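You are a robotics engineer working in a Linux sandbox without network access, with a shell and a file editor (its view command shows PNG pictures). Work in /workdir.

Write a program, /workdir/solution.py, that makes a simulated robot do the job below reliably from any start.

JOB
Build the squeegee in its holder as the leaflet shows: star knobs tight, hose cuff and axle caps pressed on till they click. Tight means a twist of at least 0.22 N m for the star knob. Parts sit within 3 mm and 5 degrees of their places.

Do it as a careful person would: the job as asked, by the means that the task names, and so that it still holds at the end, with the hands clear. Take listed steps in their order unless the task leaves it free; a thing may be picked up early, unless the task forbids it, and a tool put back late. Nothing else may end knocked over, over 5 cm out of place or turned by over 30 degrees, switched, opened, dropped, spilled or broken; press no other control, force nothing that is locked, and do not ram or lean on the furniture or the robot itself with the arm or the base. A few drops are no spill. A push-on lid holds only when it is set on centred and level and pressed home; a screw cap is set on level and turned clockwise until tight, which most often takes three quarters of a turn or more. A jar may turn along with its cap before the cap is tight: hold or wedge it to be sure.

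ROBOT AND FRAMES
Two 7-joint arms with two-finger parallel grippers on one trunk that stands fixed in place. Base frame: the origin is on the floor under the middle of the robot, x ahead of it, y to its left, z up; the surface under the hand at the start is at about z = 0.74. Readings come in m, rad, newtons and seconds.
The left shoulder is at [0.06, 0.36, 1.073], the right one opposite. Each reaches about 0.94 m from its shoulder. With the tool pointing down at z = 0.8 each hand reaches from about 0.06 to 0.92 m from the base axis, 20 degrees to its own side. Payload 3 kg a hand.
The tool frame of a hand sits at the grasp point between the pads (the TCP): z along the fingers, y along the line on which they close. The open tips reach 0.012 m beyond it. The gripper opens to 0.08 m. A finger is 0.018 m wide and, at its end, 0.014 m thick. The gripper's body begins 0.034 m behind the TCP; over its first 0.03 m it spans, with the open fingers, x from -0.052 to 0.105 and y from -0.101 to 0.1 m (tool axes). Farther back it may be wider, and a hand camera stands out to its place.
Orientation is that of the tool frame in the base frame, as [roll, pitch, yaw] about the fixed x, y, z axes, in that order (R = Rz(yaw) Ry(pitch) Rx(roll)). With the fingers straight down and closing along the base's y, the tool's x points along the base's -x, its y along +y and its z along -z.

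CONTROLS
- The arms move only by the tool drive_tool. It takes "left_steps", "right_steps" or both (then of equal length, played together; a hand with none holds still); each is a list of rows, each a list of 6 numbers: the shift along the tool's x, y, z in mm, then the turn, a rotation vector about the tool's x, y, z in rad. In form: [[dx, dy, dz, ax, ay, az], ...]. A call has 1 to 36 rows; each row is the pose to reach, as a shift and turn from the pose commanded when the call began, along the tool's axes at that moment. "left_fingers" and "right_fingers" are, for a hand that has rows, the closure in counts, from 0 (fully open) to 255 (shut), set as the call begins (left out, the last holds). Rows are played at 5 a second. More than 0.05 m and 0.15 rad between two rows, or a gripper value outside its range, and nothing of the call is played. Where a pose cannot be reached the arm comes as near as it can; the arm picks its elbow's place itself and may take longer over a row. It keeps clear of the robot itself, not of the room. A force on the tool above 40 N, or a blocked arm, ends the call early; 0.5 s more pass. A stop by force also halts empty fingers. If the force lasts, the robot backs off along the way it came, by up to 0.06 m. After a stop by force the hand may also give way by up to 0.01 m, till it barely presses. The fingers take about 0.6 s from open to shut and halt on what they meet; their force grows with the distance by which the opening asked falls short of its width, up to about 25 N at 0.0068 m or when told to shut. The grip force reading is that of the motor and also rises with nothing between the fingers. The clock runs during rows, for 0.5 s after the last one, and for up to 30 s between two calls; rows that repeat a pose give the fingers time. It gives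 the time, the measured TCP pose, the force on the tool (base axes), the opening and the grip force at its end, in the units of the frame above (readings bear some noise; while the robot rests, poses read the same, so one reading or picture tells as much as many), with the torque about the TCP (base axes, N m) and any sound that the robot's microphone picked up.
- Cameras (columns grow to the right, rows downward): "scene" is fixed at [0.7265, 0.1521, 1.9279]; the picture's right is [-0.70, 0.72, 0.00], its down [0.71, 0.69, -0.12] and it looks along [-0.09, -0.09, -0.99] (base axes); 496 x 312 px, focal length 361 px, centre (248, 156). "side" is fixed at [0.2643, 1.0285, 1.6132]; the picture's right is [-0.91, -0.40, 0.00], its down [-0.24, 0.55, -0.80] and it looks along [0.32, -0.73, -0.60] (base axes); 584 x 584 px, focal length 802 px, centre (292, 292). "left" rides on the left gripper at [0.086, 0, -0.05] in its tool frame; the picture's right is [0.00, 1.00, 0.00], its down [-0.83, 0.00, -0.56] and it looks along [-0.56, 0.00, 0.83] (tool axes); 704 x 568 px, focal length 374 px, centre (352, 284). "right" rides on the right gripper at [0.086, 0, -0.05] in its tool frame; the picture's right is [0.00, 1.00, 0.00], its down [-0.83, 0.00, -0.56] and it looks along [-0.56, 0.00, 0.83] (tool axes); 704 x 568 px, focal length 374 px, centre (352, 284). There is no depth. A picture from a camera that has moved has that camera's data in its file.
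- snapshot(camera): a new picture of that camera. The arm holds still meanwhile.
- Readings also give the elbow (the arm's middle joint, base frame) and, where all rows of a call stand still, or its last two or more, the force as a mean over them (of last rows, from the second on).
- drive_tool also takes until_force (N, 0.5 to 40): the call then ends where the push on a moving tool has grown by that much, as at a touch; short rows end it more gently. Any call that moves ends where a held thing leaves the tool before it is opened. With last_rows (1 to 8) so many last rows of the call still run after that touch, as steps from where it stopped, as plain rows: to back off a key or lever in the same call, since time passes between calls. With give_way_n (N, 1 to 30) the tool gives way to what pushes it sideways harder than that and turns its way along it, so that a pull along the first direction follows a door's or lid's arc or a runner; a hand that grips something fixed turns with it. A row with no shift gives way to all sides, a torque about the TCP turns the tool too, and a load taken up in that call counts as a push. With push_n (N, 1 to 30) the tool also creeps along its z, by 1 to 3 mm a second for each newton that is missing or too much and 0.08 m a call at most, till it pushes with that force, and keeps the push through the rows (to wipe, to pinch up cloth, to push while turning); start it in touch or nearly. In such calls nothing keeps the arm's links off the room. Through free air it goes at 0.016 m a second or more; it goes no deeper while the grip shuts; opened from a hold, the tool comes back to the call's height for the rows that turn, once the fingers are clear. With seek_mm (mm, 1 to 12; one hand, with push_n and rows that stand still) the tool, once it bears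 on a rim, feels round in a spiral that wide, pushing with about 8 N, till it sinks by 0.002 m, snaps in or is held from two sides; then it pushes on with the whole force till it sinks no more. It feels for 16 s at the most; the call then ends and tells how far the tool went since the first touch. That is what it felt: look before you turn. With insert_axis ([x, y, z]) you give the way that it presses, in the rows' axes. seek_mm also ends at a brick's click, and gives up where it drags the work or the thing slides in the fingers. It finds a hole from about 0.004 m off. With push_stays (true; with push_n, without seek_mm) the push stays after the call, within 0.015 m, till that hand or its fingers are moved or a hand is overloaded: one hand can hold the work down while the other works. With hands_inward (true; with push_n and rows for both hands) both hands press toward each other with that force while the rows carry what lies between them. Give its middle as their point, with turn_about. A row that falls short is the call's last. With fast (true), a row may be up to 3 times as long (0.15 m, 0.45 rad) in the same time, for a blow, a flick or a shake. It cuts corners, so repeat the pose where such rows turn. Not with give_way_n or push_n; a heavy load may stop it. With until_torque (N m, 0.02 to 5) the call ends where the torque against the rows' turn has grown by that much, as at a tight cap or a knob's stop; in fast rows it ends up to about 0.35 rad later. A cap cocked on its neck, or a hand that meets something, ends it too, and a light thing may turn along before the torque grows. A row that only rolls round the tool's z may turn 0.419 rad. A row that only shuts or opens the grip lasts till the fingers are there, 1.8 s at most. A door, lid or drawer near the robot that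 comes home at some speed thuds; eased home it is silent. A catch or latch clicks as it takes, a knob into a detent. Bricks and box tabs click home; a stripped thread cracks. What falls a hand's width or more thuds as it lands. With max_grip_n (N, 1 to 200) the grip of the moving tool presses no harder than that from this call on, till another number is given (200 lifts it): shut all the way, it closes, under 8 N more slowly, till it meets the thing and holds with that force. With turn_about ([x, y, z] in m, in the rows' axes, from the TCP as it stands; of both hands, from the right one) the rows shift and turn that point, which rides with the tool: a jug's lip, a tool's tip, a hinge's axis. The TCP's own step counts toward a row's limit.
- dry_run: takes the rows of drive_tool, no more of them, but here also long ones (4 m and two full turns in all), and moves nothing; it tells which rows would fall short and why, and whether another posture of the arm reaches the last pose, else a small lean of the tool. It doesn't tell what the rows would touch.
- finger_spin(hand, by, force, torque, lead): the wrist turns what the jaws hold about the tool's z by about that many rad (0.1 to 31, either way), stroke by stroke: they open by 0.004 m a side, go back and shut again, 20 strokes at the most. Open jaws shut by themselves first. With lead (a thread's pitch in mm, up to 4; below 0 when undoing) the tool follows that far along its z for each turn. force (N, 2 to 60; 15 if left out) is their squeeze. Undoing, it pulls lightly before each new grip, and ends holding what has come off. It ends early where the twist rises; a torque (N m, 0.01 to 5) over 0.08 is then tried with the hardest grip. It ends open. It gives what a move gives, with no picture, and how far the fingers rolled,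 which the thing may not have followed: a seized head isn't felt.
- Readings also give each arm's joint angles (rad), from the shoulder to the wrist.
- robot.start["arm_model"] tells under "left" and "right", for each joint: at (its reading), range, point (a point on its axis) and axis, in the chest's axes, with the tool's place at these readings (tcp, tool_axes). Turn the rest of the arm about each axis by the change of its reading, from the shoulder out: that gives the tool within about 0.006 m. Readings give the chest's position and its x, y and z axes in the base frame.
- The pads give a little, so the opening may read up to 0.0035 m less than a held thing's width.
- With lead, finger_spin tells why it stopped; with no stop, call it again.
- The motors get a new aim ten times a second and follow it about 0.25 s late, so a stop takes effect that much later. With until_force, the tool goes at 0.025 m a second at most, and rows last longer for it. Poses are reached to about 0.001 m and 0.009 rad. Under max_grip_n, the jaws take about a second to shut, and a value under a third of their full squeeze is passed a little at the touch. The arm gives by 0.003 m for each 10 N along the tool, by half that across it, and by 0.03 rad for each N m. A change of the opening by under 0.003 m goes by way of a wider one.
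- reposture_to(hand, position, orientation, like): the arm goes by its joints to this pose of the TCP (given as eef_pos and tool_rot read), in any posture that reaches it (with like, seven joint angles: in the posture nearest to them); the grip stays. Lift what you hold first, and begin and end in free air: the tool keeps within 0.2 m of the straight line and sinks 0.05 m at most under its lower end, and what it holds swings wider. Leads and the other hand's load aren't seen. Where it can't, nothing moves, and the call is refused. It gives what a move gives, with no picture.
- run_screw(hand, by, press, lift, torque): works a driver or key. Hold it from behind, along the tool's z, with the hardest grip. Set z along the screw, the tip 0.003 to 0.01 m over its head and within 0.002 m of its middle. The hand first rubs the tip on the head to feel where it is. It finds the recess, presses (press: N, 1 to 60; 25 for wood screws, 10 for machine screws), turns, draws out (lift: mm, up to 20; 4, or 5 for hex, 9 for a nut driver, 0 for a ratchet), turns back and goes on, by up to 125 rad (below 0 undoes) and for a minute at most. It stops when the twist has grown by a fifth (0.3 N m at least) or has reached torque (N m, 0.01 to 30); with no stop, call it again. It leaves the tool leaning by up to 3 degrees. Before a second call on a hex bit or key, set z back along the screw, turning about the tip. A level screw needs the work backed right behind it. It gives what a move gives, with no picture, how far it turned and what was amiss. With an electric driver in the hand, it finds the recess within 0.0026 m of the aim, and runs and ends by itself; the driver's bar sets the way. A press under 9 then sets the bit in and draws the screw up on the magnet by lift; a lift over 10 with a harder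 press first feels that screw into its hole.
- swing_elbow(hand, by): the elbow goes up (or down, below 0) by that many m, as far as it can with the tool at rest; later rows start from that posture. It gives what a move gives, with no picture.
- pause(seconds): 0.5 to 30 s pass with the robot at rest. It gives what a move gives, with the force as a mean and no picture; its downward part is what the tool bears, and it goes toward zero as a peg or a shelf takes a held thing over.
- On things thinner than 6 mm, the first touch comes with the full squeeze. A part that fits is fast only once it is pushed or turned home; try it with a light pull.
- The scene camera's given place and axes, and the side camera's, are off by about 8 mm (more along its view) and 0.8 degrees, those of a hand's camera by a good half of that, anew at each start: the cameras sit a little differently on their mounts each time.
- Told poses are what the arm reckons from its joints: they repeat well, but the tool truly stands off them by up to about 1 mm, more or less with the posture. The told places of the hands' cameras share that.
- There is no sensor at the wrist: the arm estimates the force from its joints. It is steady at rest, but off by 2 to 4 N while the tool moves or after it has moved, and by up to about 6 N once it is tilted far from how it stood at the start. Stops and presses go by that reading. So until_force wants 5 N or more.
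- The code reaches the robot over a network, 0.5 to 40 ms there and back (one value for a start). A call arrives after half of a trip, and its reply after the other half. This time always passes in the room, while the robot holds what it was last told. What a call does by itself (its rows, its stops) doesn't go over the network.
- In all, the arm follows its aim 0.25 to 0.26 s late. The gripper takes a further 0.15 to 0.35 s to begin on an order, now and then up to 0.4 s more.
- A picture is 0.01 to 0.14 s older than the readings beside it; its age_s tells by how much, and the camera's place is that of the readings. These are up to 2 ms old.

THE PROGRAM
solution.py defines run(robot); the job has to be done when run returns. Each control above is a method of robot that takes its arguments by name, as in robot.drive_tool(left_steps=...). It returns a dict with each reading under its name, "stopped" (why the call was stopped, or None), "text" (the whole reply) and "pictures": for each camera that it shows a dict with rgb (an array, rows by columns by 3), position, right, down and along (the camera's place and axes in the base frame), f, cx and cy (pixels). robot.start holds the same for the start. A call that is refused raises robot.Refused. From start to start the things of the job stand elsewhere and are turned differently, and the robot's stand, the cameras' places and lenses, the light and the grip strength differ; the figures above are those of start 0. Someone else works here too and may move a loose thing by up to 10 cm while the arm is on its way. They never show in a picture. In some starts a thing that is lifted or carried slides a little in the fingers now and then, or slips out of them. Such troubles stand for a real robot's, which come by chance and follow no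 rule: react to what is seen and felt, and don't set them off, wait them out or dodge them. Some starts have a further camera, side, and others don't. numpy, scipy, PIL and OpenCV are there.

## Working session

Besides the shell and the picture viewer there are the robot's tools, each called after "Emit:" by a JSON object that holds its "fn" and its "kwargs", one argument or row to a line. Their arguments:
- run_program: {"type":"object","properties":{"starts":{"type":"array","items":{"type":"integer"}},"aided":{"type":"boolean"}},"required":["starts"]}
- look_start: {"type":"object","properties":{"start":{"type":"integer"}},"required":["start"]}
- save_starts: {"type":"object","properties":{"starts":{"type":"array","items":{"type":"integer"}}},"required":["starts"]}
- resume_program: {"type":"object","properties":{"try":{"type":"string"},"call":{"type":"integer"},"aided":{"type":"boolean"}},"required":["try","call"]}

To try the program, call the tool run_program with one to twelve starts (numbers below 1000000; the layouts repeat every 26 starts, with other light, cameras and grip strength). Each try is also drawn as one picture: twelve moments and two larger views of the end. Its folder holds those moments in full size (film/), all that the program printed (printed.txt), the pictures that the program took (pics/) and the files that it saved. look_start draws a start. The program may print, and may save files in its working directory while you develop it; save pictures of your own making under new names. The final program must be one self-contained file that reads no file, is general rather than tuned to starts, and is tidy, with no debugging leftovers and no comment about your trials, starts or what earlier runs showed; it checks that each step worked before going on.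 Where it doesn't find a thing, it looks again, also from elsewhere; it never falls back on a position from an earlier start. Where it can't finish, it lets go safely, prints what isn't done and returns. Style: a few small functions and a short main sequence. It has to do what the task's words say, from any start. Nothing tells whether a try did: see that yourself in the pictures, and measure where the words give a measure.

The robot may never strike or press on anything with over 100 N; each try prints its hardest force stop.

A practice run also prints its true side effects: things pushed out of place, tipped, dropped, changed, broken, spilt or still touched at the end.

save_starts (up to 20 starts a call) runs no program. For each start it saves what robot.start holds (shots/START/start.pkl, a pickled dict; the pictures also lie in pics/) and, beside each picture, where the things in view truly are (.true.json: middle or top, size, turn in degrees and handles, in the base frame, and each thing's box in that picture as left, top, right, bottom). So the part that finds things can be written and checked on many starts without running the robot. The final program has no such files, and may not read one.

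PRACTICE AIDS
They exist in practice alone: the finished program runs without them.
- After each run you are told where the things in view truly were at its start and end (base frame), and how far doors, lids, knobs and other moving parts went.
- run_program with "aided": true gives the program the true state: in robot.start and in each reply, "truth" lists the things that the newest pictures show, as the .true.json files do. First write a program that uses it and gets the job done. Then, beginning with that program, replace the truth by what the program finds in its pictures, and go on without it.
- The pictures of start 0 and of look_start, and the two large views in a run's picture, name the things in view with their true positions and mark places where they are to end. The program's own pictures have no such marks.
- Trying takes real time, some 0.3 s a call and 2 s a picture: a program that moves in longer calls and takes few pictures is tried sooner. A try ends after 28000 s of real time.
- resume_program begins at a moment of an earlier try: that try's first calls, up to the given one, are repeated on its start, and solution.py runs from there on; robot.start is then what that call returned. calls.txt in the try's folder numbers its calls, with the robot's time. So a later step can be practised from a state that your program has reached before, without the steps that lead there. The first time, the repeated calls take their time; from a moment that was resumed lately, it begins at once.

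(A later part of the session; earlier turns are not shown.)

```bash
cd /workdir && cat src/45_plan.py src/48_check.py src/50_arcs.py
```

```text
# ---------------------------------------------------------------- choosing a grip

# Ways to get round a part: play of the fingers, length of a level slide in, cost.
WAYS_IN = [(0.016, 0, 0), (0.008, 0, 0.3), (0.005, 0, 0.9), (0.014, 0.04, 1.0), (0.008, 0.04, 1.3), (0.005, 0.04, 1.9)]
DROPS = {KNOB: [0], SEAL: [0.037], CUFF: [0], CAP: [0]}     # how high over its seat a part may be let go


class Relief:
    """The height of a set of convex pieces over the whole bench, on a grid of 1 mm."""

    CORNER, SIZE = np.array([0.35, -0.85]), np.array([800, 1700])

    def __init__(self, pieces):
        self.tops = {0: np.full(self.SIZE, TABLE, np.float32)}
        for corners in sorted(pieces, key=lambda corners: corners[:, 2].max()):
            cv2.fillConvexPoly(self.tops[0], cv2.convexHull(np.column_stack(self.cells(corners)[::-1])),
                               corners[:, 2].max())

    def cells(self, points):
        return tuple(np.clip((points[:, :2] - self.CORNER) * 1000 + 0.5, 0, self.SIZE - 1).astype(np.int32).T)

    def rise(self, points, margin):
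        """How far the points have to rise to be over all that is within the margin, in mm."""
        if margin not in self.tops:
            shape = cv2.MORPH_ELLIPSE if margin < 7 else cv2.MORPH_RECT
            self.tops[margin] = cv2.dilate(self.tops[0], cv2.getStructuringElement(shape, (2 * margin + 1,) * 2))
        return np.max(self.tops[margin][self.cells(points)] - points[:, 2], initial=-1)

    def crowding(self, points):
        """What it costs to bring the points down this near to things."""
        costs = ((5, 0), (3, 0.3), (2, 0.8), (1, 1.6))
        return next((cost for margin, cost in costs if self.rise(points, margin) < -0.001), np.inf)

    def by_room(self, moves, points):
        """The moves that give the points ample room on the bench, and then the others by their room."""
        room = cv2.distanceTransform(np.uint8(self.tops[0] < TABLE + 0.001), cv2.DIST_L2, 5)
        return sorted(moves, key=lambda move: -min(room[self.cells(apply(move, points))].min(), 55))


def obstacles(job, hand, but=None, below=np.inf):
    """The relief of all that stands on the bench; what begins above a height is left out."""
    placed = job.structure(hand) + [(part.kind.pieces, part.pose) for part in job.loose if part is not but]
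    pieces = [apply(pose, piece) for pieces, pose in placed for piece in pieces]
    return Relief([piece for piece in pieces if piece[:, 2].min() < below] + job.leaflet)


@cache
def hand_points(opening):
    """Points on the lower part of a hand, in the tool frame."""
    a = opening * 500
    slabs = [(-9, 9, a, a + 13.5, z) for z in (12, 8, 4, 0, -3, -6)]
    slabs += [(-10, 10, a + 8, a + min(8.5 - 0.84 * z, 27), z) for z in (-10, -14, -18, -22, -26, -30)]
    slabs += [(-x, x, 0, 101, z) for x, z in ((16, -34), (17.5, -39), (19, -44), (20.5, -50), (21, -58), (22, -68))]
    slabs += [(-23, 23, 0, 40, -58), (-28, 28, 0, 40, -68), (-52, -30, 0, 16, -44), (30, 72, 0, 8, -60), (72, 105, 0, 20, -47)]
    return np.array([(x, side * y, z) for x0, x1, y0, y1, z in slabs for side in (-1, 1)
                     for x in np.linspace(x0, x1, 6) for y in np.linspace(y0, y1, int((y1 - y0) / 4) + 2)]) / 1000


def hold_at(lean, point, height):
    """A hold is the tool's pose in a part's frame; this one has a point of the tool on the part's axis."""
    return tool((0, 0, height), 0, lean) @ shift(*-np.array(point))


def firm_holds(kind):
    """Holds with the middle of the pads, each with its cost."""
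    return [(hold_at(lean, (0, y, 0.003), kind.grip_height + 0.009 * (np.cos(lean) + np.sin(lean))), lean)
            for lean in np.arange(0.1, 0.91, 0.1) for y in {kind.wall, -kind.wall}]


def tip_holds(kind):
    """Holds on a part's very top with the tips of the pads. They do to get it out of a tight place."""
    holds = [(hold_at(lean, (x, y, 0.011), kind.grip_top - 0.0035), 2.2 + 60 * abs(x))
             for x in (0, -0.004, -0.0075) for lean in np.arange(0.12, 0.93, 0.04) for y in {kind.wall, -kind.wall}]
    return [(hold, cost) for hold, cost in holds if apply(hold, (-0.009, 0, 0.012))[2] > 0.0018]


def backed(pose, by):
    """A leaning tool pose, drawn back level."""
    return shift(*-by * pose[:2, 2] / np.linalg.norm(pose[:2, 2])) @ pose


@dataclass
class Stance:
    """A way to have the fingers round a part."""
    cost: float = np.inf
    pose: np.ndarray = None
    opening: float = 0.0
    slide: float = 0.0      # the level way in, to a part under the body's edge
    drop: float = 0.0
    stroke: float = 0.0     # how far a knob is turned with one grip


@dataclass
class Plan:
    cost: float = np.inf
    hand: Hand = None
    hold: np.ndarray = None
    pick: Stance = None
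    put: Stance = None


class Planner:
    """Chooses how one hand picks a loose part up and sets it down, on the body or on the bench."""

    def __init__(self, job, hand, part, seat):
        self.hand, self.part, self.seat, self.tried = hand, part, seat, job.tried
        self.relief, self.floor = obstacles(job, hand, part), obstacles(job, hand, part, below=TABLE + 0.02)
        self.places = free_places(job, part, self.relief) if seat is None else [hand.body @ seat]
        self.spare = 0.0025 if seat is None else 0.006

    def round_about(self, place, hold, count):
        """The hold at so many turns round a part, the cheapest with the camera on the far side."""
        poses = [place @ turn(z=yaw - np.pi / 2) @ hold for yaw in np.arange(count) * 2 * np.pi / count]
        costs = [0.3 * (1 - np.cos(heading(pose) - self.hand.bearing(place[:3, 3]))) for pose in poses]
        return sorted(zip(poses, costs), key=lambda way: way[1])

    def way_in(self, pose, hold, opening, slide):
        """What it costs to bring the hand to a pose, and to take the part out the same way."""
        own = apply(inv(hold), ring(self.part.kind.radius - 0.003, self.part.kind.height))
        points = apply(pose, np.vstack([hand_points(opening), own]))
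        back = (backed(pose, slide) - pose)[:3, 3]
        cost = self.relief.crowding(points + back)
        if slide and cost < np.inf:
            points = np.vstack([points + share * back for share in np.arange(0, 1, 0.15)])
            low = points[:, 2] < TABLE + PLATE - PLATE_THICKNESS - 0.002
            cost = max(cost, self.floor.crowding(points[low]), self.relief.crowding(points[~low]))
        return cost

    def pick(self, hold, budget):
        kind, best = self.part.kind, Stance(budget)
        grips = self.round_about(self.part.pose, hold, 10 if kind is KNOB and self.seat is not None else 48)
        for (play, slide, extra), (pose, cost) in product(WAYS_IN[:3] if kind.wall else WAYS_IN, grips):
            opening = kind.grip_width + play
            cost += extra + sum(abs(pose - other).max() < 0.15 for other in self.tried)
            if cost < best.cost and self.hand.reaches(pose, at_height(pose, TRAVEL), spare=self.spare):
                cost += self.way_in(pose, hold, opening, slide)
                if cost < best.cost:
                    best = Stance(cost, pose, opening, slide)
        return best

    def put(self, hold, budget):
        kind, best, seated = self.part.kind, Stance(budget), self.seat is not None
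        drops = DROPS.get(kind, [0, 0.004, 0.008, 0.012]) if seated else [0]
        strokes = [LOBE, LOBE / 2] if seated and kind is KNOB else [0]
        for place, drop, stroke in product(self.places, drops, strokes):
            for pose, cost in self.round_about(raised(place, drop), hold, 96 if stroke else 24):
                cost += 60 * (drop - drops[0]) + (stroke < strokes[0])
                if cost > best.cost - 0.01:
                    break
                poses = [place @ turn(z=-angle) @ inv(place) @ pose for angle in np.arange(0, stroke + 0.1, LOBE / 4)]
                if self.hand.reaches(*poses, at_height(pose, TRAVEL)):
                    points = hand_points(kind.grip_width + 0.006)
                    cost += self.relief.crowding(np.vstack([apply(pose, points) for pose in poses]))
                    if cost < best.cost:
                        best = Stance(cost, poses[0], drop=drop, stroke=stroke)
        return best


def plan_carry(job, hands, part, seat=None):
    """The cheapest way to carry a part to a seat or, with none given, to a free place on the bench."""
    best = Plan()
    for hand in hands:
        if np.linalg.norm(part.pose[:2, 3] - hand.shoulder[:2]) > 0.92:
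            continue
        planner = Planner(job, hand, part, seat)
        for hold, cost in firm_holds(part.kind) + (tip_holds(part.kind) if seat is None else []):
            if cost < best.cost and (pick := planner.pick(hold, best.cost - cost)).pose is not None:
                put = planner.put(hold, best.cost - cost - pick.cost)
                if put.pose is not None:
                    best = Plan(cost + pick.cost + put.cost, hand, hold, pick, put)
    return best


def free_places(job, part, relief):
    """The emptiest places where both hands reach or, while the long parts lie there, to the side."""
    x, y = job.hands[0].body[:2, 3]
    if len(job.built) < len(ARCS):
        ys = y + np.sign(part.pose[1, 3] - y) * np.arange(0.33, 0.52, 0.03)
        places = [shift(x - back, y, TABLE) for back in (0.12, 0.09, 0.15, 0.06, 0.18) for y in ys]
    else:
        places = [shift(x - back, y, TABLE) for back in (0.15, 0.13, 0.17) for y in (0, 0.03, -0.03, 0.06, -0.06, 0.1, -0.1)]
    return relief.by_room(places, np.zeros((1, 3)))[:4]


# ---------------------------------------------------------------- checking

def in_fingers(hand, view, kind, held, spread, most=0.045):
    """Measures how a part sits in the fingers; one that has slid or turned too far is not used as it is."""
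    expected = hand.pose @ held
    pose, support = fit(view, HUBS.get(kind, kind), expected, spread, hand.pose, (8, 4, 2) if kind in ROUND else (24, 16, 8, 4, 2))
    view.hide(kind.pieces, pose)
    sunk = abs(pose[2, 3] - expected[2, 3]) if kind in ROUND else 0
    if kind in ROUND:       # its height is known better than the picture tells
        seen, due = (apply(p, [0, 0, kind.height / 2]) for p in (pose, expected))
        pose = shift(*(view.ground(view.project(seen), due[2]) - seen)) @ pose
    slip = untwist(inv(hand.pose) @ pose @ inv(held))
    if support < 0.45 or sunk > 0.0055 or np.linalg.norm(slip[:3]) > 0.0035 or np.linalg.norm(slip[3:]) > most:
        raise Setback(f"the {kind.name} has slid in the fingers")
    return inv(hand.pose) @ pose


def on_body(view, hand, kind, seat, spread):
    """Measures a part at its seat, leaving out the post that stands up through it."""
    for y, radius, top in POSTS:
        rim = seat[2, 3] + kind.height
        if kind in ROUND and kind not in (KNOB, CAP) and abs(y - seat[1, 3]) < 0.01 and rim < top:
            view.hide([np.vstack([ring(radius, rim), ring(radius, top + 0.008 * (y == 0))])], hand.body @ on_arc(y), 2)
    showing = replace(kind, pieces=SHOWING[kind]) if kind in SHOWING else kind
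    return measure(view, showing, hand.body @ seat, spread, alone=False)


def is_seated(hand, kind, seat):
    spread = (0.001, 0.001, 0.005, 0.02, 0.02, 0.2) if kind in ROUND else (0.001, 0.002, 0.02, 0.1, 0.02, 0.004)
    part = on_body(hand.look(), hand, kind, seat, spread)
    off = untwist(inv(hand.body @ seat) @ part.pose)
    least, slack = (0.15, 0.0075) if kind is GRID else (0.25, 0.0035)
    return part.score > least and off[2] < slack and abs(off[3]) < (0.08 if kind in ROUND else 0.03)


def leave_seated(hand, kind, seat, play):
    """Lets go and looks; a part that is not home is taken up again."""
    pose, source = hand.aim, hand.source
    hand.let_go(play)
    if not is_seated(hand, kind, seat):
        hand.feel(pose)
        hand.take(kind)
        hand.source = source
        raise Setback(f"the {kind.name} did not go home")


# ---------------------------------------------------------------- carrying and setting down

def carry(job, hand, kind, held, goal):
    """Carries a part to the goal, no higher than the things on the way ask for."""
    relief = obstacles(job, hand)
    points = np.vstack([hand_points(round(hand.width, 3)), apply(held, np.vstack(kind.pieces))])
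    level = at_height(goal, hand.aim[2, 3])
    poses = [hand.aim, *hand.path([level], 0.025)]
    needs = [relief.rise(apply(pose, points), 25) + 0.009 for pose in poses[1:]]
    rises = np.maximum.accumulate(np.maximum(needs + [goal[2, 3] - level[2, 3]], 0.032))
    hand.go(*map(raised, poses, rises), goal, pace=0.03)


def lower(hand, kind, goal, slack):
    """Lowers the held part to within the slack of its goal, feeling for the hole where it bears."""
    def there():
        return hand.pose[2, 3] < goal[2, 3] + slack or hand.clicked

    for _ in range(3):
        hand.feel(at_height(hand.aim, goal[2, 3]), pace=0.002)
        if there() or not hand.seek():
            break
    if not there():
        raise Setback(f"the {kind.name} did not go on")


# ---------------------------------------------------------------- the strips and the cover

OVER_NECK = NECK_TOP + 0.012


def arc_grip(hand, y, z, depth, lean=0.0, roll=0.0):
    """The tool's pose in an arc's frame, closing across it with the camera toward its end."""
    y *= hand.side
    return (on_arc(y, z) @ turn(z=-np.arcsin(y / ARC)) @ turn(y=-roll)
            @ tool((0, 0, 0), -hand.side * np.pi / 2, lean) @ shift(z=-depth))


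def pick_arc(job, hand, part, grip, opening, squeeze=None):
    """Looks at a long part from close by and grips it. Returns how it is held."""
    hand.travel(within_reach(hand, part.pose @ arc_grip(hand, 0.098, part.kind.height + 0.07, 0)), width=0.08)
    view = job.look_at_bench(hand)
    job.loose.remove(part)
    part = measure(view, part.kind, match_ends(view, part.kind, measure(view, part.kind, part.pose).pose))
    if part.score < 0.35:
        raise Setback(f"the {part.kind.name} is not where it was")
    hand.go(raised(part.pose @ grip, 0.07), raised(part.pose @ grip, 0.025), width=opening)
    if hand.feel(part.pose @ grip):
        raise Setback(f"the fingers struck the {part.kind.name}")
    hand.take(part.kind, squeeze)
    return inv(hand.pose) @ part.pose


def drag_strip(job, hand, strip, wanted):
    """Drags a strip to where the wanted grip is free and in reach, by whatever spot the fingers fit round."""
    relief = obstacles(job, hand, strip)
    grips = [arc_grip(hand, y, 0.0445, 0.008) for y in sorted(np.linspace(-0.174, 0.174, 31), key=abs)]
    grip = min(grips, key=lambda grip: relief.crowding(apply(strip.pose @ grip, hand_points(0.018))))
    back = np.clip(hand.body[0, 3] - 0.232 - strip.pose[0, 3], -0.04, 0)
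    moves = [shift(x, y) for x in np.arange(back, 0.061, 0.01) for y in (0, 0.03, -0.03)]
    moves = [move for move in moves if hand.reaches(move @ strip.pose @ wanted)] or moves
    move = relief.by_room(moves, apply(strip.pose, np.vstack(STRIP)))[0]
    pick_arc(job, hand, strip, grip, 0.018)
    hand.go(move @ raised(hand.aim, 0.001), pace=0.01)
    hand.let_go()


def fit_strip(job, kind, seat):
    """Lowers a strip into its slot, one end first. A far slot needs a slanting grip."""
    hand = job.beside_body()
    grip, opening, short, squeeze = arc_grip(hand, 0.098, 0.0445, 0.008), 0.022, 0.001, None
    if not hand.reaches(hand.body @ seat @ grip):
        grip, opening, short, squeeze = arc_grip(hand, 0.098, 0.0445, 0.0092, roll=0.7), 0.028, 0.016, 12
    strip = find_arc(job, hand, kind)
    crowded = obstacles(job, hand, strip).crowding(apply(strip.pose @ grip, hand_points(opening))) == np.inf
    if crowded or not hand.reaches(strip.pose @ grip):
        drag_strip(job, hand, strip, grip)
        strip = find_arc(job, hand, kind)
    held = pick_arc(job, hand, strip, grip, opening, squeeze)
    nose_down = turn(x=-0.03 * hand.side)
    hand.travel(raised(hand.body @ seat @ nose_down @ inv(held), 0.068), height=TRAVEL - 0.024, pace=0.03)
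    view = hand.look()
    held = in_fingers(hand, view, kind, held, (0.005, 0.0004, 0.003, 0.04, 0.05, 0.008), most=0.2)
    body, support = fit(view, BODY, hand.body, (0.001, 0.001, 0.0003, 0, 0, 0.004), reaches=(4, 2))
    goal = (body if support > 0.35 else hand.body) @ seat
    hand.trim(raised(goal @ nose_down @ inv(held), 0.048))
    goal = goal @ inv(held)
    hand.feel(raised(hand.aim, -0.018), raised(goal, 0.02), raised(goal, short), pace=0.003)
    if hand.pose[2, 3] > goal[2, 3] + 0.028:
        raise Setback(f"the {kind.name} did not enter its slot")
    leave_seated(hand, kind, seat, 0.008)


def draw_cover(hand, cover):
    """Draws the cover clear of the body with one finger in its middle hole."""
    pose = tool(cover.pose[:3, 3] + [0, 0, 0.0045], 0, -0.2, hand.side * 0.12) @ shift(0, hand.side * 0.0468, -0.012)
    hand.travel(raised(pose, 0.02), width=0.08)
    if not hand.feel(pose):
        hand.feel(shift(hand.body[0, 3] - 0.155 - cover.pose[0, 3]) @ pose, force=20, pace=0.005)
    hand.go(raised(hand.aim, 0.03), settle=0)


def fit_cover(job, kind, seat):
    """Lowers the cover over the neck. Over a far body it is held tilted and slides the last bit."""
    hand = job.beside_body()
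    cover = find_arc(job, hand, kind)
    if cover.pose[0, 3] > hand.body[0, 3] - 0.138:
        draw_cover(hand, cover)
        cover = find_arc(job, hand, kind)
    if cover.pose[0, 3] > hand.body[0, 3] - 0.138:
        raise Setback("the cover lies too near the body")
    grips = [arc_grip(hand, 0, 0.0015 + 0.009 * (np.cos(lean) - np.sin(lean)), 0.003, lean)
             for lean in (0, -0.12, -0.24, -0.35)]
    ways = [(raised(hand.body @ seat, 0 if tilt < 0.07 else 0.025) @ turn(y=-tilt), grip)
            for tilt in np.arange(0, 0.6, 0.02) for grip in grips]
    goal, grip = next((way for way in ways if hand.reaches(way[0] @ way[1])), ways[-1])
    held = pick_arc(job, hand, cover, grip, 0.075)
    carry(job, hand, kind, held, at_height(goal, TABLE + PLATE + OVER_NECK) @ inv(held))
    held = in_fingers(hand, hand.look(), kind, held, (0.0005, 0.0004, 0.001, 0.03, 0.1, 0.008))
    hand.trim(at_height(goal, TABLE + PLATE + NECK_TOP + 0.006) @ inv(held))
    lower(hand, kind, goal @ inv(held), 0.004)
    leave_seated(hand, kind, seat, 0.015)
```

```bash
cd /workdir && cat src/60_round.py src/70_body.py src/80_run.py dev/debug.py dev/x1.py
```

```text
# ---------------------------------------------------------------- the round parts

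def approach(job, plan, part, back, height):
    """Brings the hand at least this high over its stance at a part, and clear of all that is near."""
    hand, stance = plan.hand, plan.pick
    pose = backed(stance.pose, stance.slide + back)
    rise = obstacles(job, hand, part).rise(apply(pose, hand_points(stance.opening)), 6)
    pose = raised(pose, max(rise + 0.006, height))
    if abs(at_height(hand.aim, pose[2, 3]) - pose).max() > 0.012:
        hand.travel(pose, width=stance.opening)
    hand.trim(pose, width=stance.opening)


def look_closely(job, plan, part):
    """Measures a loose part and its neighbours, from further back where the body hides it."""
    part.score = 0
    for back in (0, 0.04, 0.08):
        approach(job, plan, part, back, 0.045)
        job.notice(job.look_at_bench(plan.hand), ROUND)
        for other in job.loose:
            if other is not part and other.kind is part.kind and distance(other.pose, part.pose) < part.kind.radius:
                return other
    job.loose = [other for other in job.loose if other is not part]
    raise Setback(f"a {part.kind.name} is not where it was")


def grasp(hand, kind, stance):
    """Brings the fingers round a part, grips it and takes it out from under the body's edge."""
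    entry = backed(stance.pose, stance.slide)
    try:
        for goal in (entry, stance.pose) if stance.slide else (entry,):
            if hand.feel(goal) and distance(hand.pose, goal) > 0.003:
                raise Setback(f"the fingers struck something by the {kind.name}")
        hand.take(kind)
        hand.source = entry
        return hand.pose
    except Setback:
        hand.grip(stance.opening)
        raise
    finally:
        if stance.slide:
            hand.feel(raised(hand.aim, 0.001), raised(at_height(entry, hand.aim[2, 3]), 0.001), force=15)


def pick_round(job, part, plan, seat=None):
    """Picks a round part up. Returns the hand, how it holds the part, and its stance at the part's place."""
    kind, job.missed = part.kind, part.pose[:2, 3]
    if plan.cost == np.inf:
        raise Setback(f"the hands can't get at a {kind.name}")
    hand = job.use(plan.hand)
    part = look_closely(job, plan, part)
    plan = plan_carry(job, [hand], part, seat)
    if plan.cost == np.inf:
        raise Setback(f"the fingers don't fit round a {kind.name}")
    approach(job, plan, part, 0, kind.height - kind.grip_height + 0.004)
    job.tried.append(plan.pick.pose)
    held = inv(grasp(hand, kind, plan.pick)) @ part.pose
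    held[1, 3] = inv(plan.hold)[1, 3]
    job.loose.remove(part)
    return hand, held, plan.put


def set_out(job, part, plan=None):
    """Moves a part to a free place on the bench. Returns it as it then lies."""
    hand, held, stance = pick_round(job, part, plan or plan_carry(job, job.hands, part))
    carry(job, hand, part.kind, held, raised(stance.pose, 0.008))
    hand.feel(raised(stance.pose, 0.0005), pace=0.002)
    job.loose.append(Part(part.kind, at_height(hand.pose @ held, TABLE)))
    hand.let_go()
    return job.loose[-1]


def make_room(job, part):
    """Sets a part out or, where the hands can't get at it, its nearest neighbour."""
    plan = plan_carry(job, job.hands, part)
    neighbours = [other for other in job.loose if other is not part and distance(other.pose, part.pose) < 0.09]
    if plan.cost == np.inf and neighbours:
        part, plan = min(neighbours, key=lambda other: distance(other.pose, part.pose)), None
    set_out(job, part, plan)


def choose(job, kind, seat):
    """The leftmost part of a kind, with a plan to bring it. One that is awkward to bring is first set out."""
    for _ in range(3):
        part = max(find_round(job, [kind]), key=lambda part: part.pose[1, 3])
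        plan = plan_carry(job, job.hands, part, seat)
        if plan.cost < AWKWARD or plan.cost < plan_carry(job, job.hands, part).cost + 0.5:
            break
        make_room(job, part)
    return part, plan


def post_place(job, hand, view, kind, seat):
    """Where a seat is, corrected by the part that is already on its post."""
    for part in job.built:
        if part.kind is GUIDES.get(kind) and abs(part.pose[1, 3] - seat[1, 3]) < 0.01:
            seen = on_body(view, hand, part.kind, part.pose, (0.002, 0.002, 0.0005, 0, 0, 0))
            if seen.score > 0.4:
                return at_height(seen.pose, (hand.body @ seat)[2, 3])
    return hand.body @ seat


def bring(job, kind, seat):
    """Fetches a part and holds it just over its post. Returns the hand, the grip and the stance."""
    hand, held, stance = pick_round(job, *choose(job, kind, seat), seat)
    rise = obstacles(job, hand).rise((hand.body @ seat)[None, :3, 3], 2)
    over = raised(stance.pose, max(rise + 0.012, OVER_NECK - seat[2, 3]) - stance.drop)
    carry(job, hand, kind, held, backed(over, kind.radius * (kind in GUIDES)))
    view = hand.look()
    held = in_fingers(hand, view, kind, held, (0.002, 0.0006, 0.002, 0.005, 0.02, 0.02))
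    place = raised(post_place(job, hand, view, kind, seat), stance.drop)
    stance.pose = shift(*(place[:3, 3] - (stance.pose @ held)[:3, 3])) @ stance.pose
    hand.trim(raised(stance.pose, rise + 0.003 - stance.drop))
    return hand, held, stance


def fit_loose(job, kind, seat):
    """Sets on a part that only has to rest on its seat."""
    hand, _, stance = bring(job, kind, seat)
    lower(hand, kind, stance.pose, 0.0025)
    leave_seated(hand, kind, seat, 0.006)


def fit_seal(job, kind, seat):
    """The seal is held by its wall, so it is let go over the neck, and pressed home if it hangs."""
    hand, held, stance = bring(job, kind, seat)
    hand.feel(stance.pose, pace=0.002)
    hand.let_go()
    astride = raised(stance.pose @ shift(y=held[1, 3]), 0.005 - stance.drop)
    for _ in range(2):
        if is_seated(hand, kind, seat):
            return
        hand.go(raised(astride, 0.045), width=0.035)
        with suppress(Setback):
            lower(hand, kind, astride, 0.004)
        hand.go(at_height(hand.aim, astride[2, 3] + 0.06), width=0.05)
    if not is_seated(hand, kind, seat):
        raise Setback("the seal did not go home")


def fit_snap(job, kind, seat):
    """Sets a part on and presses, harder each time, till it clicks."""
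    hand, _, stance = bring(job, kind, seat)
    lower(hand, kind, stance.pose, 0.007)
    for force in (12, 20, 28):
        hand.feel(raised(hand.aim, -0.03), force=force, pace=0.0015)
        if hand.clicked:
            return hand.let_go()
    raise Setback(f"the {kind.name} did not click")


def screw_down(hand, axis, stroke):
    """Turns the held knob stroke by stroke till a fresh grip can't turn it. Returns whether so."""
    start, floor = raised(hand.aim, -0.001), hand.aim[2, 3] - 0.0075

    def swung(angles):
        return [axis @ turn(z=-angle) @ inv(axis) @ at_height(start, max(floor, start[2, 3] - angle * LEAD))
                for angle in angles]

    for _ in range(round(60 / stroke)):
        tight = hand.play(swung([0, 0, *np.arange(0, stroke + 0.01, LOBE / 10)]), 0, until_torque=TIGHT)
        angle = -untwist(hand.aim @ inv(start))[5]
        if tight and angle < 0.2 and start[2, 3] < floor + 0.002:
            return True
        start = at_height(start, max(floor, start[2, 3] - angle * LEAD))
        if stroke < LOBE and not tight:
            start = start @ shift(y=2 * (inv(start) @ axis)[1, 3])
        hand.play([hand.aim] * 2 + swung(np.linspace(angle, 0, 4)[1:]), 0.045, fast=True)
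    return False


def fit_knob(job, kind, seat):
    hand, held, stance = bring(job, kind, seat)
    hand.feel(raised(stance.pose, 0.003), pace=0.002)
    if not screw_down(hand, shift(*(hand.pose @ held)[:3, 3]), stance.stroke):
        hand.grip(0)
        raise Setback("a star knob did not tighten")
    leave_seated(hand, kind, seat, 0.01)


# ---------------------------------------------------------------- parts that the body hems in

def alone(job, body, steps=()):
    """The job as it would be with the body in this pose, these steps done and nothing else on the bench."""
    then = copy(job)
    then.body, then.loose, then.built = body, [], [Part(kind, seat) for _, kind, seat in steps]
    return then


def is_hemmed_in(job, part):
    """Whether there will be no firm hold on a part once the steps before its own are done."""
    last = max(index for index, (_, kind, _) in enumerate(STEPS) if kind is part.kind)
    planners = [Planner(alone(job, np.eye(4), STEPS[:last]), hand, part, STEPS[last][2]) for hand in job.hands]
    return all(planner.pick(hold, AWKWARD - cost).pose is None
               for planner in planners for hold, cost in firm_holds(part.kind))


def hemmed_in(job, side):
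    """The parts that the body hems in on its left or its right half."""
    return [part for part in job.loose if part.kind in ROUND
            and side * (part.pose - job.hands[0].body)[1, 3] > 0 and is_hemmed_in(job, part)]


def is_home(body):
    return np.linalg.norm(body[:3, 3]) < 0.004 and np.linalg.norm(untwist(body)[3:]) < 0.03


def sight_body(job, hand):
    """Looks where the body now is."""
    hand.travel(overlook(hand, (hand.body @ job.body)[:3, 3], -hand.side * np.pi, 0.4, 0.26), width=0.08)
    view = hand.look()
    pose, support = max((find_body(view, TABLE + z) for z in (PLATE, PLATE_THICKNESS + COVER.height)),
                        key=lambda result: result[1])
    if support < 0.4:
        raise Setback("the body was not seen clearly")
    job.body = inv(hand.body) @ pose


def neck_grip(job, hand, goal):
    """A grip on the neck that closes across the body as far as reach allows, so that the body can't nod."""
    start, relief = hand.body @ job.body, obstacles(job, hand)
    ways = product(np.arange(0, 2 * np.pi, np.pi / 18), np.arange(-0.4, 0.61, 0.1))
    for yaw, lean in sorted(ways, key=lambda way: abs(np.cos(way[0])) + 0.5 * abs(way[1])):
        grip = turn(z=yaw) @ hold_at(lean, (0, 0, 0.003), 0.02)
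        poses = [raised(place @ grip, by) for place in (start, goal) for by in (0, 0.06)]
        if hand.reaches(*poses) and relief.crowding(apply(start @ grip, hand_points(0.044))) < 1:
            return grip
    raise Setback("the hands can't get at the body")


def move_body(job, hand, goal):
    """Carries the bare body off its pins or onto them."""
    start, grip = hand.body @ job.body, neck_grip(job, hand, goal)
    hand.travel(raised(start @ grip, 0.04), width=0.044)
    start, _ = fit(hand.look(), BODY, start, (0.002, 0.002, 0.002, 0.005, 0.005, 0.01))
    hand.trim(raised(start @ grip, 0.03))
    if hand.feel(start @ grip):
        raise Setback("the fingers struck the body")
    hand.take(BODY)
    held = inv(hand.pose) @ start
    hand.go(at_height(start, OVER_PINS) @ grip, at_height(goal, OVER_PINS) @ grip, pace=0.01)
    held = in_fingers(hand, hand.look(), BODY, held, (0.001, 0.001, 0.001, 0.02, 0.05, 0.02), most=0.2)
    hand.trim(at_height(goal, OVER_PINS - 0.003) @ inv(held))
    lower(hand, BODY, goal @ inv(held), 0.005)
    hand.let_go()
    job.body = inv(hand.body) @ goal
    sight_body(job, hand)


def lay_body_aside(job, side):
    """Lays the body on the cover, a little to one side, once the small parts there are out of its way."""
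    cover = next((part for part in job.loose if part.kind is COVER), None) or find_arc(job, job.beside_body(), COVER)
    goal = raised(slid(cover.pose, cover.pose[1, 3] - job.hands[0].body[1, 3] - side * 0.04), COVER.height + PLATE_THICKNESS)
    footprint = Relief([apply(goal, piece) for piece in BODY.pieces])
    while part := next((part for part in job.loose if part.kind in ROUND
                        and footprint.rise(apply(part.pose, np.vstack(part.kind.pieces)), 6) > 0.01), None):
        make_room(job, part)
    move_body(job, job.beside_body(), goal)


def clear_body(job):
    """Sets out the parts that lie under or behind the body, while it is bare and can be lifted off."""
    for side in (1, -1):
        if any(plan_carry(alone(job, job.body), job.hands, part).cost > AWKWARD for part in hemmed_in(job, side)):
            lay_body_aside(job, -side)
        while parts := hemmed_in(job, side):
            make_room(job, parts[0])


def seat_body(job):
    """Sees that the body is in its holder, and puts it back if it has been lifted off."""
    hand = job.beside_body()
    sight_body(job, hand)
    if not is_home(job.body):
        move_body(job, hand, hand.body)
    if not is_home(job.body):
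        raise Setback("the body did not go home")
    job.body = np.eye(4)


# ---------------------------------------------------------------- the job

STEPS = [(fit_strip, PLAIN, shift(-SLOT_OFFSET, 0, -0.04)),
         (fit_strip, NOTCHED, shift(SLOT_OFFSET, 0, -0.04)),
         (fit_cover, COVER, shift(z=0.009)),
         *((fit_loose, WASHER, on_arc(y, 0.018)) for y in STUDS),
         *((fit_knob, KNOB, on_arc(y, 0.026)) for y in STUDS),
         (fit_loose, GRID, shift(z=0.038)),
         (fit_seal, SEAL, shift(z=0.018)),
         (fit_snap, CUFF, shift(z=0.0267)),
         *((fit_loose, BUSH, on_arc(y, 0.0)) for y in AXLES),
         *((fit_loose, WHEEL, on_arc(y, 0.0025)) for y in AXLES),
         *((fit_snap, CAP, on_arc(y, 0.021)) for y in AXLES)]


def put_back(hand):
    """Sets what the hand still holds down where it came from, and lifts the hand clear."""
    if hand.source is not None and hand.width > 0.003:
        hand.feel(raised(hand.aim, 0.01), force=30)
        if not hand.feel(at_height(hand.aim, max(hand.aim[2, 3], TRAVEL - 0.03)), force=15):
            with suppress(Setback):
                hand.travel(raised(hand.source, 0.02), height=TRAVEL - 0.03, pace=0.03)
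            hand.feel(at_height(hand.aim, hand.source[2, 3] + 0.0005), pace=0.003)
    hand.let_go()


def recover(job):
    """Frees the hands and looks again where the part in work was last seen."""
    for hand in job.hands:
        if hand.source is not None and hand.width < 0.003:
            job.missed = hand.pose[:2, 3]
        if hand.source is not None or hand.aim[2, 3] < TRAVEL:
            with suppress(Setback):
                put_back(hand)
    if job.missed is not None:
        scan(job, job.hands[int(job.missed[1] < 0)], *job.missed, 0.28)


def attempt(job, step, *details, tries=8):
    """Does one step, beginning it afresh after a setback. Returns whether it worked."""
    job.tried = []
    for _ in range(tries):
        job.missed = None
        try:
            step(job, *details)
            return True
        except Setback as setback:
            print(f"Setback: {setback}.")
        with suppress(Setback):
            recover(job)
    return False


def build(job):
    for step, kind, seat in STEPS[len(job.built):]:
        if not attempt(job, step, kind, seat):
            return
        job.built.append(Part(kind, seat))


def run(robot):
    job = Job(robot)
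    if attempt(job, survey):
        attempt(job, clear_body)
        if attempt(job, seat_body):
            build(job)
    for hand in job.hands:
        with suppress(Setback):
            hand.park()
    left = [kind.name for _, kind, _ in STEPS[len(job.built):]]
    print("Not done: " + ", ".join(left) if left else "The squeegee is built.")


# ======== dev hooks
import pickle, time, traceback, os, builtins
np.set_printoptions(precision=4, suppress=True, linewidth=200)
Kind.__repr__ = lambda s: s.name
LOG = []; EVENTS = []; VERBOSE = [False]; HANDS = {}
def note(*a):
    t = HANDS['left'].readings['t'] if HANDS else 0
    line = f"[{t:.0f} c{CALLS[0]} v{len(LOG)-1} {time.time() - T0:.0f}] " + ' '.join(str(x) for x in a); EVENTS.append(line)
    with open('trace.txt', 'a') as f: f.write(line + '\n')
CALLS = [0]; T0 = time.time()
def mm(p): return np.round(untwist(p) * 1000, 1).tolist()
_init = Hand.__init__
def _i(self, robot, name, readings):
    _init(self, robot, name, readings); HANDS[name] = self
Hand.__init__ = _i
def _look(self):
    CALLS[0] += 1
    pic = self.robot.snapshot(camera=self.name)["pictures"][self.name]
    v = View(pic, self); v.index = len(LOG)
    import inspect
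    LOG.append(dict({k: x for k, x in pic.items() if k != 'rgb'}, jpg=cv2.imencode('.png', pic['rgb'])[1] if SAVE_PICS else None, cam=self.name, tcp=self.pose, width=self.width, gain=self.gain, mount=self.mount, body=self.body, fits=[], tag=inspect.stack()[1].function, t=self.readings['t']))
    return v
SAVE_PICS = False
Hand.look = _look
_fit = fit
def fit(view, kind, pose, *a, **k):
    r = _fit(view, kind, pose, *a, **k)
    if hasattr(view, 'index'):
        LOG[view.index]['fits'].append(('body' if kind is BODY else kind.name, pose, r[0], r[1]))
        if kind is BODY and k.get('reaches') != (6, 4, 3, 2): note('  fit body', 'sup %.2f' % r[1], 'at', np.round(r[0][:3, 3], 4).tolist(), 'moved', mm(inv(pose) @ r[0]))
    return r
_play = Hand.play
def _p(self, poses, width=None, **o):
    CALLS[0] += 1
    import inspect
    try: e = _play(self, poses, width, **dict(o))
    except Setback as x: note('REFUSED', x); raise
    r = self.readings
    extra = ' | '.join(l for l in r['text'].split('\n') if not l.startswith(('t:', 'left_', 'right_', 'chest', 'left j', 'right j')))
    who = '>'.join(f.function for f in inspect.stack()[1:3][::-1])
    o = {k: v for k, v in o.items() if k != 'insert_axis'}
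    note(self.name[0], who, len(poses), 'w>%.4f' % width if width is not None else '', o or '', 'p', self.read('eef_pos').tolist(), 'miss', np.round(np.r_[self.pose[:3, 3] - poses[-1][:3, 3], untwist(self.pose @ inv(poses[-1]))[3:]] * 1000, 1).tolist(), 'F', self.read('ft_force').tolist(), 'T', self.read('ft_torque').tolist(), 'w', self.width, float(self.read('grip_force')), extra)
    return e
Hand.play = _p
_park = Hand.park
def _pk(self):
    orig = self.robot.reposture_to
    class R:
        def __getattr__(s, n): return getattr(robot, n)
        def reposture_to(s, **k): CALLS[0] += 1; note('REPOSTURE', self.name, self.read('joint angles')); return orig(**k)
    robot = self.robot; self.robot = R()
    try: _park(self)
    finally: self.robot = robot
Hand.park = _pk
_measure = measure
def measure(view, kind, *a, **k):
    n = len(LOG[view.index]['fits']) if hasattr(view, 'index') else 0
    p = _measure(view, kind, *a, **k)
    if hasattr(view, 'index'):
        LOG[view.index]['fits'][n:] = [(kind.name, a[0], p.pose, p.score)]
    return p
def dump():
    pickle.dump(LOG, open('log.pkl', 'wb'))
_run = run
def print(*a, **k):
    note('PRINT', *a)
    if not str(a[0]).startswith('Setback'): builtins.print(str(a[0])[:60], *a[1:], **k)
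def run(robot):
    t0 = time.time()
    try: _run(robot)
    except Exception: 
        note(traceback.format_exc()); builtins.print(traceback.format_exc()[-400:])
    dump(); print('real s', round(time.time() - t0), 'cpu', round(time.process_time()))
ALL_KINDS = {k.name: k for k in (PLAIN, NOTCHED, COVER) + ROUND}
def mark(job, name):
    """saves the state so that a resumed try can go on from here"""
    st = dict(hands=[{k: v for k, v in h.__dict__.items() if k not in ('robot', 'readings')} for h in job.hands],
              loose=[(p.kind.name, p.pose, p.score) for p in job.loose], built=[(p.kind.name, p.pose, p.score) for p in job.built],
              leaflet=job.leaflet, body=job.body, readings={k: v for k, v in job.hands[0].readings.items() if k not in ('pictures', 'truth')}, calls=CALLS[0])
    pickle.dump(st, open(f'state_{CALLS[0]}.pkl', 'wb')); note('MARK', name, CALLS[0]); dump()
def restore(robot, path):
    import base64; st = pickle.loads(base64.b64decode(path)); job = Job.__new__(Job); job.hands = []
    for d in st['hands']:
        h = Hand.__new__(Hand); h.__dict__.update(d); h.robot = robot; h.readings = st['readings']; h.readings.update({k: v for k, v in robot.start.items() if k in h.readings}); h.aim = h.pose if distance(h.aim, h.pose) > 0.0015 else h.aim; job.hands.append(h); HANDS[h.name] = h
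    job.missed = None; job.tried = []; job.body = st.get('body', np.eye(4)); job.leaflet = st.get('leaflet', [])
    for h in job.hands: h.__dict__.setdefault('source', None); h.__dict__.setdefault('clicked', False)
    job.loose, job.built = ([Part(ALL_KINDS[n], p, s) for n, p, s in st[k]] for k in ('loose', 'built')); CALLS[0] = st['calls']
    return job
def truth_near(hand, place, r=0.03):
    CALLS[0] += 1
    t = hand.robot.snapshot(camera=hand.name).get('truth') or []
    if isinstance(t, dict): t = t.get('things', t)
    try: return [(x['name'], x['centre'], x.get('yaw'), x.get('tilt'), x.get('foot_top_z')) for x in t if 'centre' in x and np.hypot(x['centre'][0] - place[0, 3], x['centre'][1] - place[1, 3]) < r]
    except Exception: return str(t)[:400]
START = os.getcwd().split('start')[-1]
_attempt = attempt
SKIP = []; TRUST = []; GO_ON = False
def attempt(job, step, *a, **k):
    name = a[0].name if a else step.__name__
    if a and a[0] in SKIP: return True
    note('STEP', len(job.built), name)
    if step is not survey: mark(job, f'before {len(job.built)} {name}')
    r = _attempt(job, step, *a, **(dict(tries=4) if GO_ON else k))
    if a and not r and GO_ON: note('GAVE UP', name); r = True
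    if step is survey: pickle.dump(([h.body for h in job.hands], [(p.kind.name, p.pose, p.score) for p in job.loose], job.leaflet), open('layout.pkl', 'wb'))
    if step is survey: note('LOOSE', len(job.loose), [(p.kind.name.split()[-1], *np.round(p.pose[:2, 3] * 1000).astype(int).tolist(), round(float(p.score), 2)) for p in job.loose])
    return r
_in_fingers = in_fingers
def in_fingers(hand, view, kind, held, *a, **k):
    try: return _in_fingers(hand, view, kind, held, *a, **k)
    finally:
        for _, _, p, sc in [f for f in LOG[view.index]['fits'] if f[0] in (kind.name, 'body')][-1:]: note('HELD', kind.name, round(float(sc), 2), mm(inv(hand.pose) @ p @ inv(held)))
_on_body = on_body
def on_body(view, hand, kind, seat, spread):
    p = _on_body(view, hand, kind, seat, spread); note('ONBODY', LOG[view.index]['tag'], kind.name, round(float(p.score), 2), mm(inv(hand.body @ seat) @ p.pose)); return p
_is_seated = is_seated
def is_seated(hand, kind, seat):
    r = _is_seated(hand, kind, seat)
    if not r: note('NOT SEATED', kind.name)
    return r or kind in TRUST
_plan_carry = plan_carry
def plan_carry(job, hands, part, seat=None):
    r = _plan_carry(job, hands, part, seat)
    note('PLAN', part.kind.name, 'out' if seat is None else '', np.round(part.pose[:2, 3], 4), round(r.cost, 2), *([r.hand.name, 'lean %.2f' % np.arccos(-r.hold[2, 2]), 'put %.1f' % r.put.cost, r.put.drop, round(r.put.stroke, 2)] if r.hand else [])); return r
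_sight = sight_body
def sight_body(job, hand):
    _sight(job, hand); note('SIGHT', mm(job.body))
_grasp = grasp
def grasp(hand, kind, stance):
    note('GRASP', kind.name, 'cost %.2f' % stance.cost, 'play %.0f' % ((stance.opening - kind.grip_width) * 1000), 'slide', stance.slide); return _grasp(hand, kind, stance)
GO_ON = True
def drop_test(job, tilt):
    rng = np.random.default_rng(int(START))
    todo = [p.pose[:2, 3] for k in (CUFF, KNOB, GRID, BUSH, CAP) for p in job.loose if p.kind is k]
    todo += [next(p for p in job.loose if p.kind is k).pose[:2, 3] for k in (WHEEL, WASHER)]
    for xy in todo:
        try:
            part = min(job.loose, key=lambda p: np.linalg.norm(p.pose[:2, 3] - xy))
            if np.linalg.norm(part.pose[:2, 3] - xy) > .01: continue
            hand, held, stance = pick_round(job, part, plan_carry(job, job.hands, part))
            up = raised(hand.aim, 0.05 if not tilt else 0.035)
            if tilt:
                up = next(p for p in [up @ turn(y=-a) for a in (0.8, 0.7, 0.6, 0.5, 0.4, 0.3)] + [up @ turn(y=0.6), up] if hand.reaches(p) and apply(p, hand_points(0.04))[:, 2].min() > TABLE + .012)
            hand.go(raised(hand.aim, 0.05), up)
            hand.grip(hand.width + 0.012); hand.source = None
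            hand.go(raised(hand.aim, 0.03), settle=6, width=0.08)
            hand.look(); note('DROPPED', part.kind.name, xy)
            job.use(hand).travel(overlook(hand, (*xy, TABLE), -hand.side * np.pi, 0.4, 0.2)); hand.look()
        except Setback as s:
            print('Setback', s)
            with suppress(Setback): recover(job)
    mark(job, 'rounds dropped')
    for kind in (PLAIN, NOTCHED):
        try:
            hand = job.beside_body()
            strip = find_arc(job, hand, kind)
            pick_arc(job, hand, strip, arc_grip(hand, 0.098, 0.0445, 0.008), 0.022)
            hand.go(raised(hand.aim, 0.06) @ (turn(x=0.5 * rng.choice([-1, 1])) if tilt else np.eye(4)))
            hand.grip(0.03); hand.source = None
            hand.go(raised(hand.aim, 0.03), settle=6, width=0.08); hand.look(); note('DROPPED', kind.name)
        except Setback as s:
            print('Setback', s)
    for hand in job.hands:
        for x, y, span in ((0.02, 0.13, 0.36), (0, 0.45, 0.36), (-0.13, 0.33, 0.33), (-0.125, 0, 0.34)):
            scan(job, hand, *apply(hand.body, (x, hand.side * y, 0))[:2], span)
    mark(job, 'all dropped')
_build = build
def build(job):
    s = int(START)
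    if s in (5, 10, 15, 21): return drop_test(job, s != 21)
    STEPS[3 if s in (3, 8, 14, 25) else 11:] = []
    _build(job)
```

```bash
cd /workdir; cat tools/drops.py; ls runs | tail -40
```

```text
[15:25] shuffle drive (pads rubbing) rocks the body, slow. Roll-only strokes with lean: tilt torque .6-1 Nm, 3.9 s/stroke, no real-time gain. Sim is ~3-5x slower than sim time once a knob is on. Keep cone strokes. Knob can slide 3 mm/tilt 5deg in fingers (still went on).
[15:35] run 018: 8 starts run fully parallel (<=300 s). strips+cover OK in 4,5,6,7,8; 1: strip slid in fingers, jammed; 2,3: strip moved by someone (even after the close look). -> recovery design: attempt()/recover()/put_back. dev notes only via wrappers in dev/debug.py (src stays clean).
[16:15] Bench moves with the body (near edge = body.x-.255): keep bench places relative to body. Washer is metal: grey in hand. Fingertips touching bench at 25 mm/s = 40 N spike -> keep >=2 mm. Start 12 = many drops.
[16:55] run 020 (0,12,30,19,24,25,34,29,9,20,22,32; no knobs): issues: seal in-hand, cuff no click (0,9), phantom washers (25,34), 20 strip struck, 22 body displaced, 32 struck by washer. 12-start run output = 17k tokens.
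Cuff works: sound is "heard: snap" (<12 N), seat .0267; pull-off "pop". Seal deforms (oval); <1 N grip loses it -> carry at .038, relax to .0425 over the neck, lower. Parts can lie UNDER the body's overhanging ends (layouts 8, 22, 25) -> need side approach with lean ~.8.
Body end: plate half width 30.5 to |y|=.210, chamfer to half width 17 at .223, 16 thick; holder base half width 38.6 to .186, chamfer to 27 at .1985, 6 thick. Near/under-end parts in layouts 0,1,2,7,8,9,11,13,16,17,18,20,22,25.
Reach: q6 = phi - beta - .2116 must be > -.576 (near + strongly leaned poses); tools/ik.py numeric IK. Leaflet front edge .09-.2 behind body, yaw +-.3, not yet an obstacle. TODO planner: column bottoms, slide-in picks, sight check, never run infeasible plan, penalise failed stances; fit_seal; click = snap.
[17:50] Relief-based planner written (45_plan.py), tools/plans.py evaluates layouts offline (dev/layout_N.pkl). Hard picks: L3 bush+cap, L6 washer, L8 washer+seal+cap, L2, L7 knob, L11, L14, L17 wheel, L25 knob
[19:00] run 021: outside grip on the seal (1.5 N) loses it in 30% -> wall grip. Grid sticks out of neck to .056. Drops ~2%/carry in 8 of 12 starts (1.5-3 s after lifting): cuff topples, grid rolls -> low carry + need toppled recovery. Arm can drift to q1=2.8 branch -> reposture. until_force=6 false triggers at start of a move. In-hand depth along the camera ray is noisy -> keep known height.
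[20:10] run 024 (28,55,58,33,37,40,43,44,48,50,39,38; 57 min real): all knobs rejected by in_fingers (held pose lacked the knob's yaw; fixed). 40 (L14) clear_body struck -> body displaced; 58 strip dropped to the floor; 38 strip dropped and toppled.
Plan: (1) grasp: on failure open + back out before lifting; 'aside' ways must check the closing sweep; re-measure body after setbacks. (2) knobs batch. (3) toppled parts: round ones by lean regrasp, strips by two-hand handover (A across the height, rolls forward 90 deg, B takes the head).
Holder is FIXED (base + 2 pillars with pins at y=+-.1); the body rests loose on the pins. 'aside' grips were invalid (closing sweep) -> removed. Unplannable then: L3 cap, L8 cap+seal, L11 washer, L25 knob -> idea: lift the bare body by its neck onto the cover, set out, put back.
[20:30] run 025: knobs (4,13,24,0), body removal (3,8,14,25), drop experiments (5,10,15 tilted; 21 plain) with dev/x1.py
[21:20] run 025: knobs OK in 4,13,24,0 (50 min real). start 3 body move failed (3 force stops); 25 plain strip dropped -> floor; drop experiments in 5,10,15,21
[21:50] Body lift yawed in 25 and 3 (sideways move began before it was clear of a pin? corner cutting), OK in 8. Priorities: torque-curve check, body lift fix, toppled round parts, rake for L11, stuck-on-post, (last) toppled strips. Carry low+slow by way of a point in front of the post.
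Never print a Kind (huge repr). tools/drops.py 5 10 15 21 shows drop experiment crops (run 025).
import sys,re; sys.path.insert(0,'/workdir/tools')
from off import *
ims=[]
for s in sys.argv[1:]:
    d=f'/workdir/runs/025_start{s}'; log=load(d)
    for l in open(d+'/trace.txt'):
        m=re.search(r' v(\d+) \d+\] DROPPED (.*) \[(.*)\]',l)
        if not m: continue
        i=int(m[1])+1; k=KINDS[m[2]]; xy=np.array(m[3].split(),float); v=view_of(log[i])
        if k in (WASHER,WHEEL): continue
        c=v.project(np.r_[xy,TABLE+.01]); im=draw(v,[],0.62,(*c,180)); cv2.putText(im,f"{s}:{i} {k.name.split()[-1]}",(4,14),0,0.45,(255,0,255),1); ims.append(im)
tile(ims,8)
021_start15
021_start16
021_start17
021_start18
021_start2
021_start21
021_start7
022_start0
023_start11
023_start14
023_start16
023_start17
023_start24
023_start29
023_start30
023_start7
024_start28
024_start33
024_start37
024_start38
024_start39
024_start40
024_start43
024_start44
024_start48
024_start50
024_start55
024_start58
025_start0
025_start10
025_start13
025_start14
025_start15
025_start21
025_start24
025_start25
025_start3
025_start4
025_start5
025_start8
```

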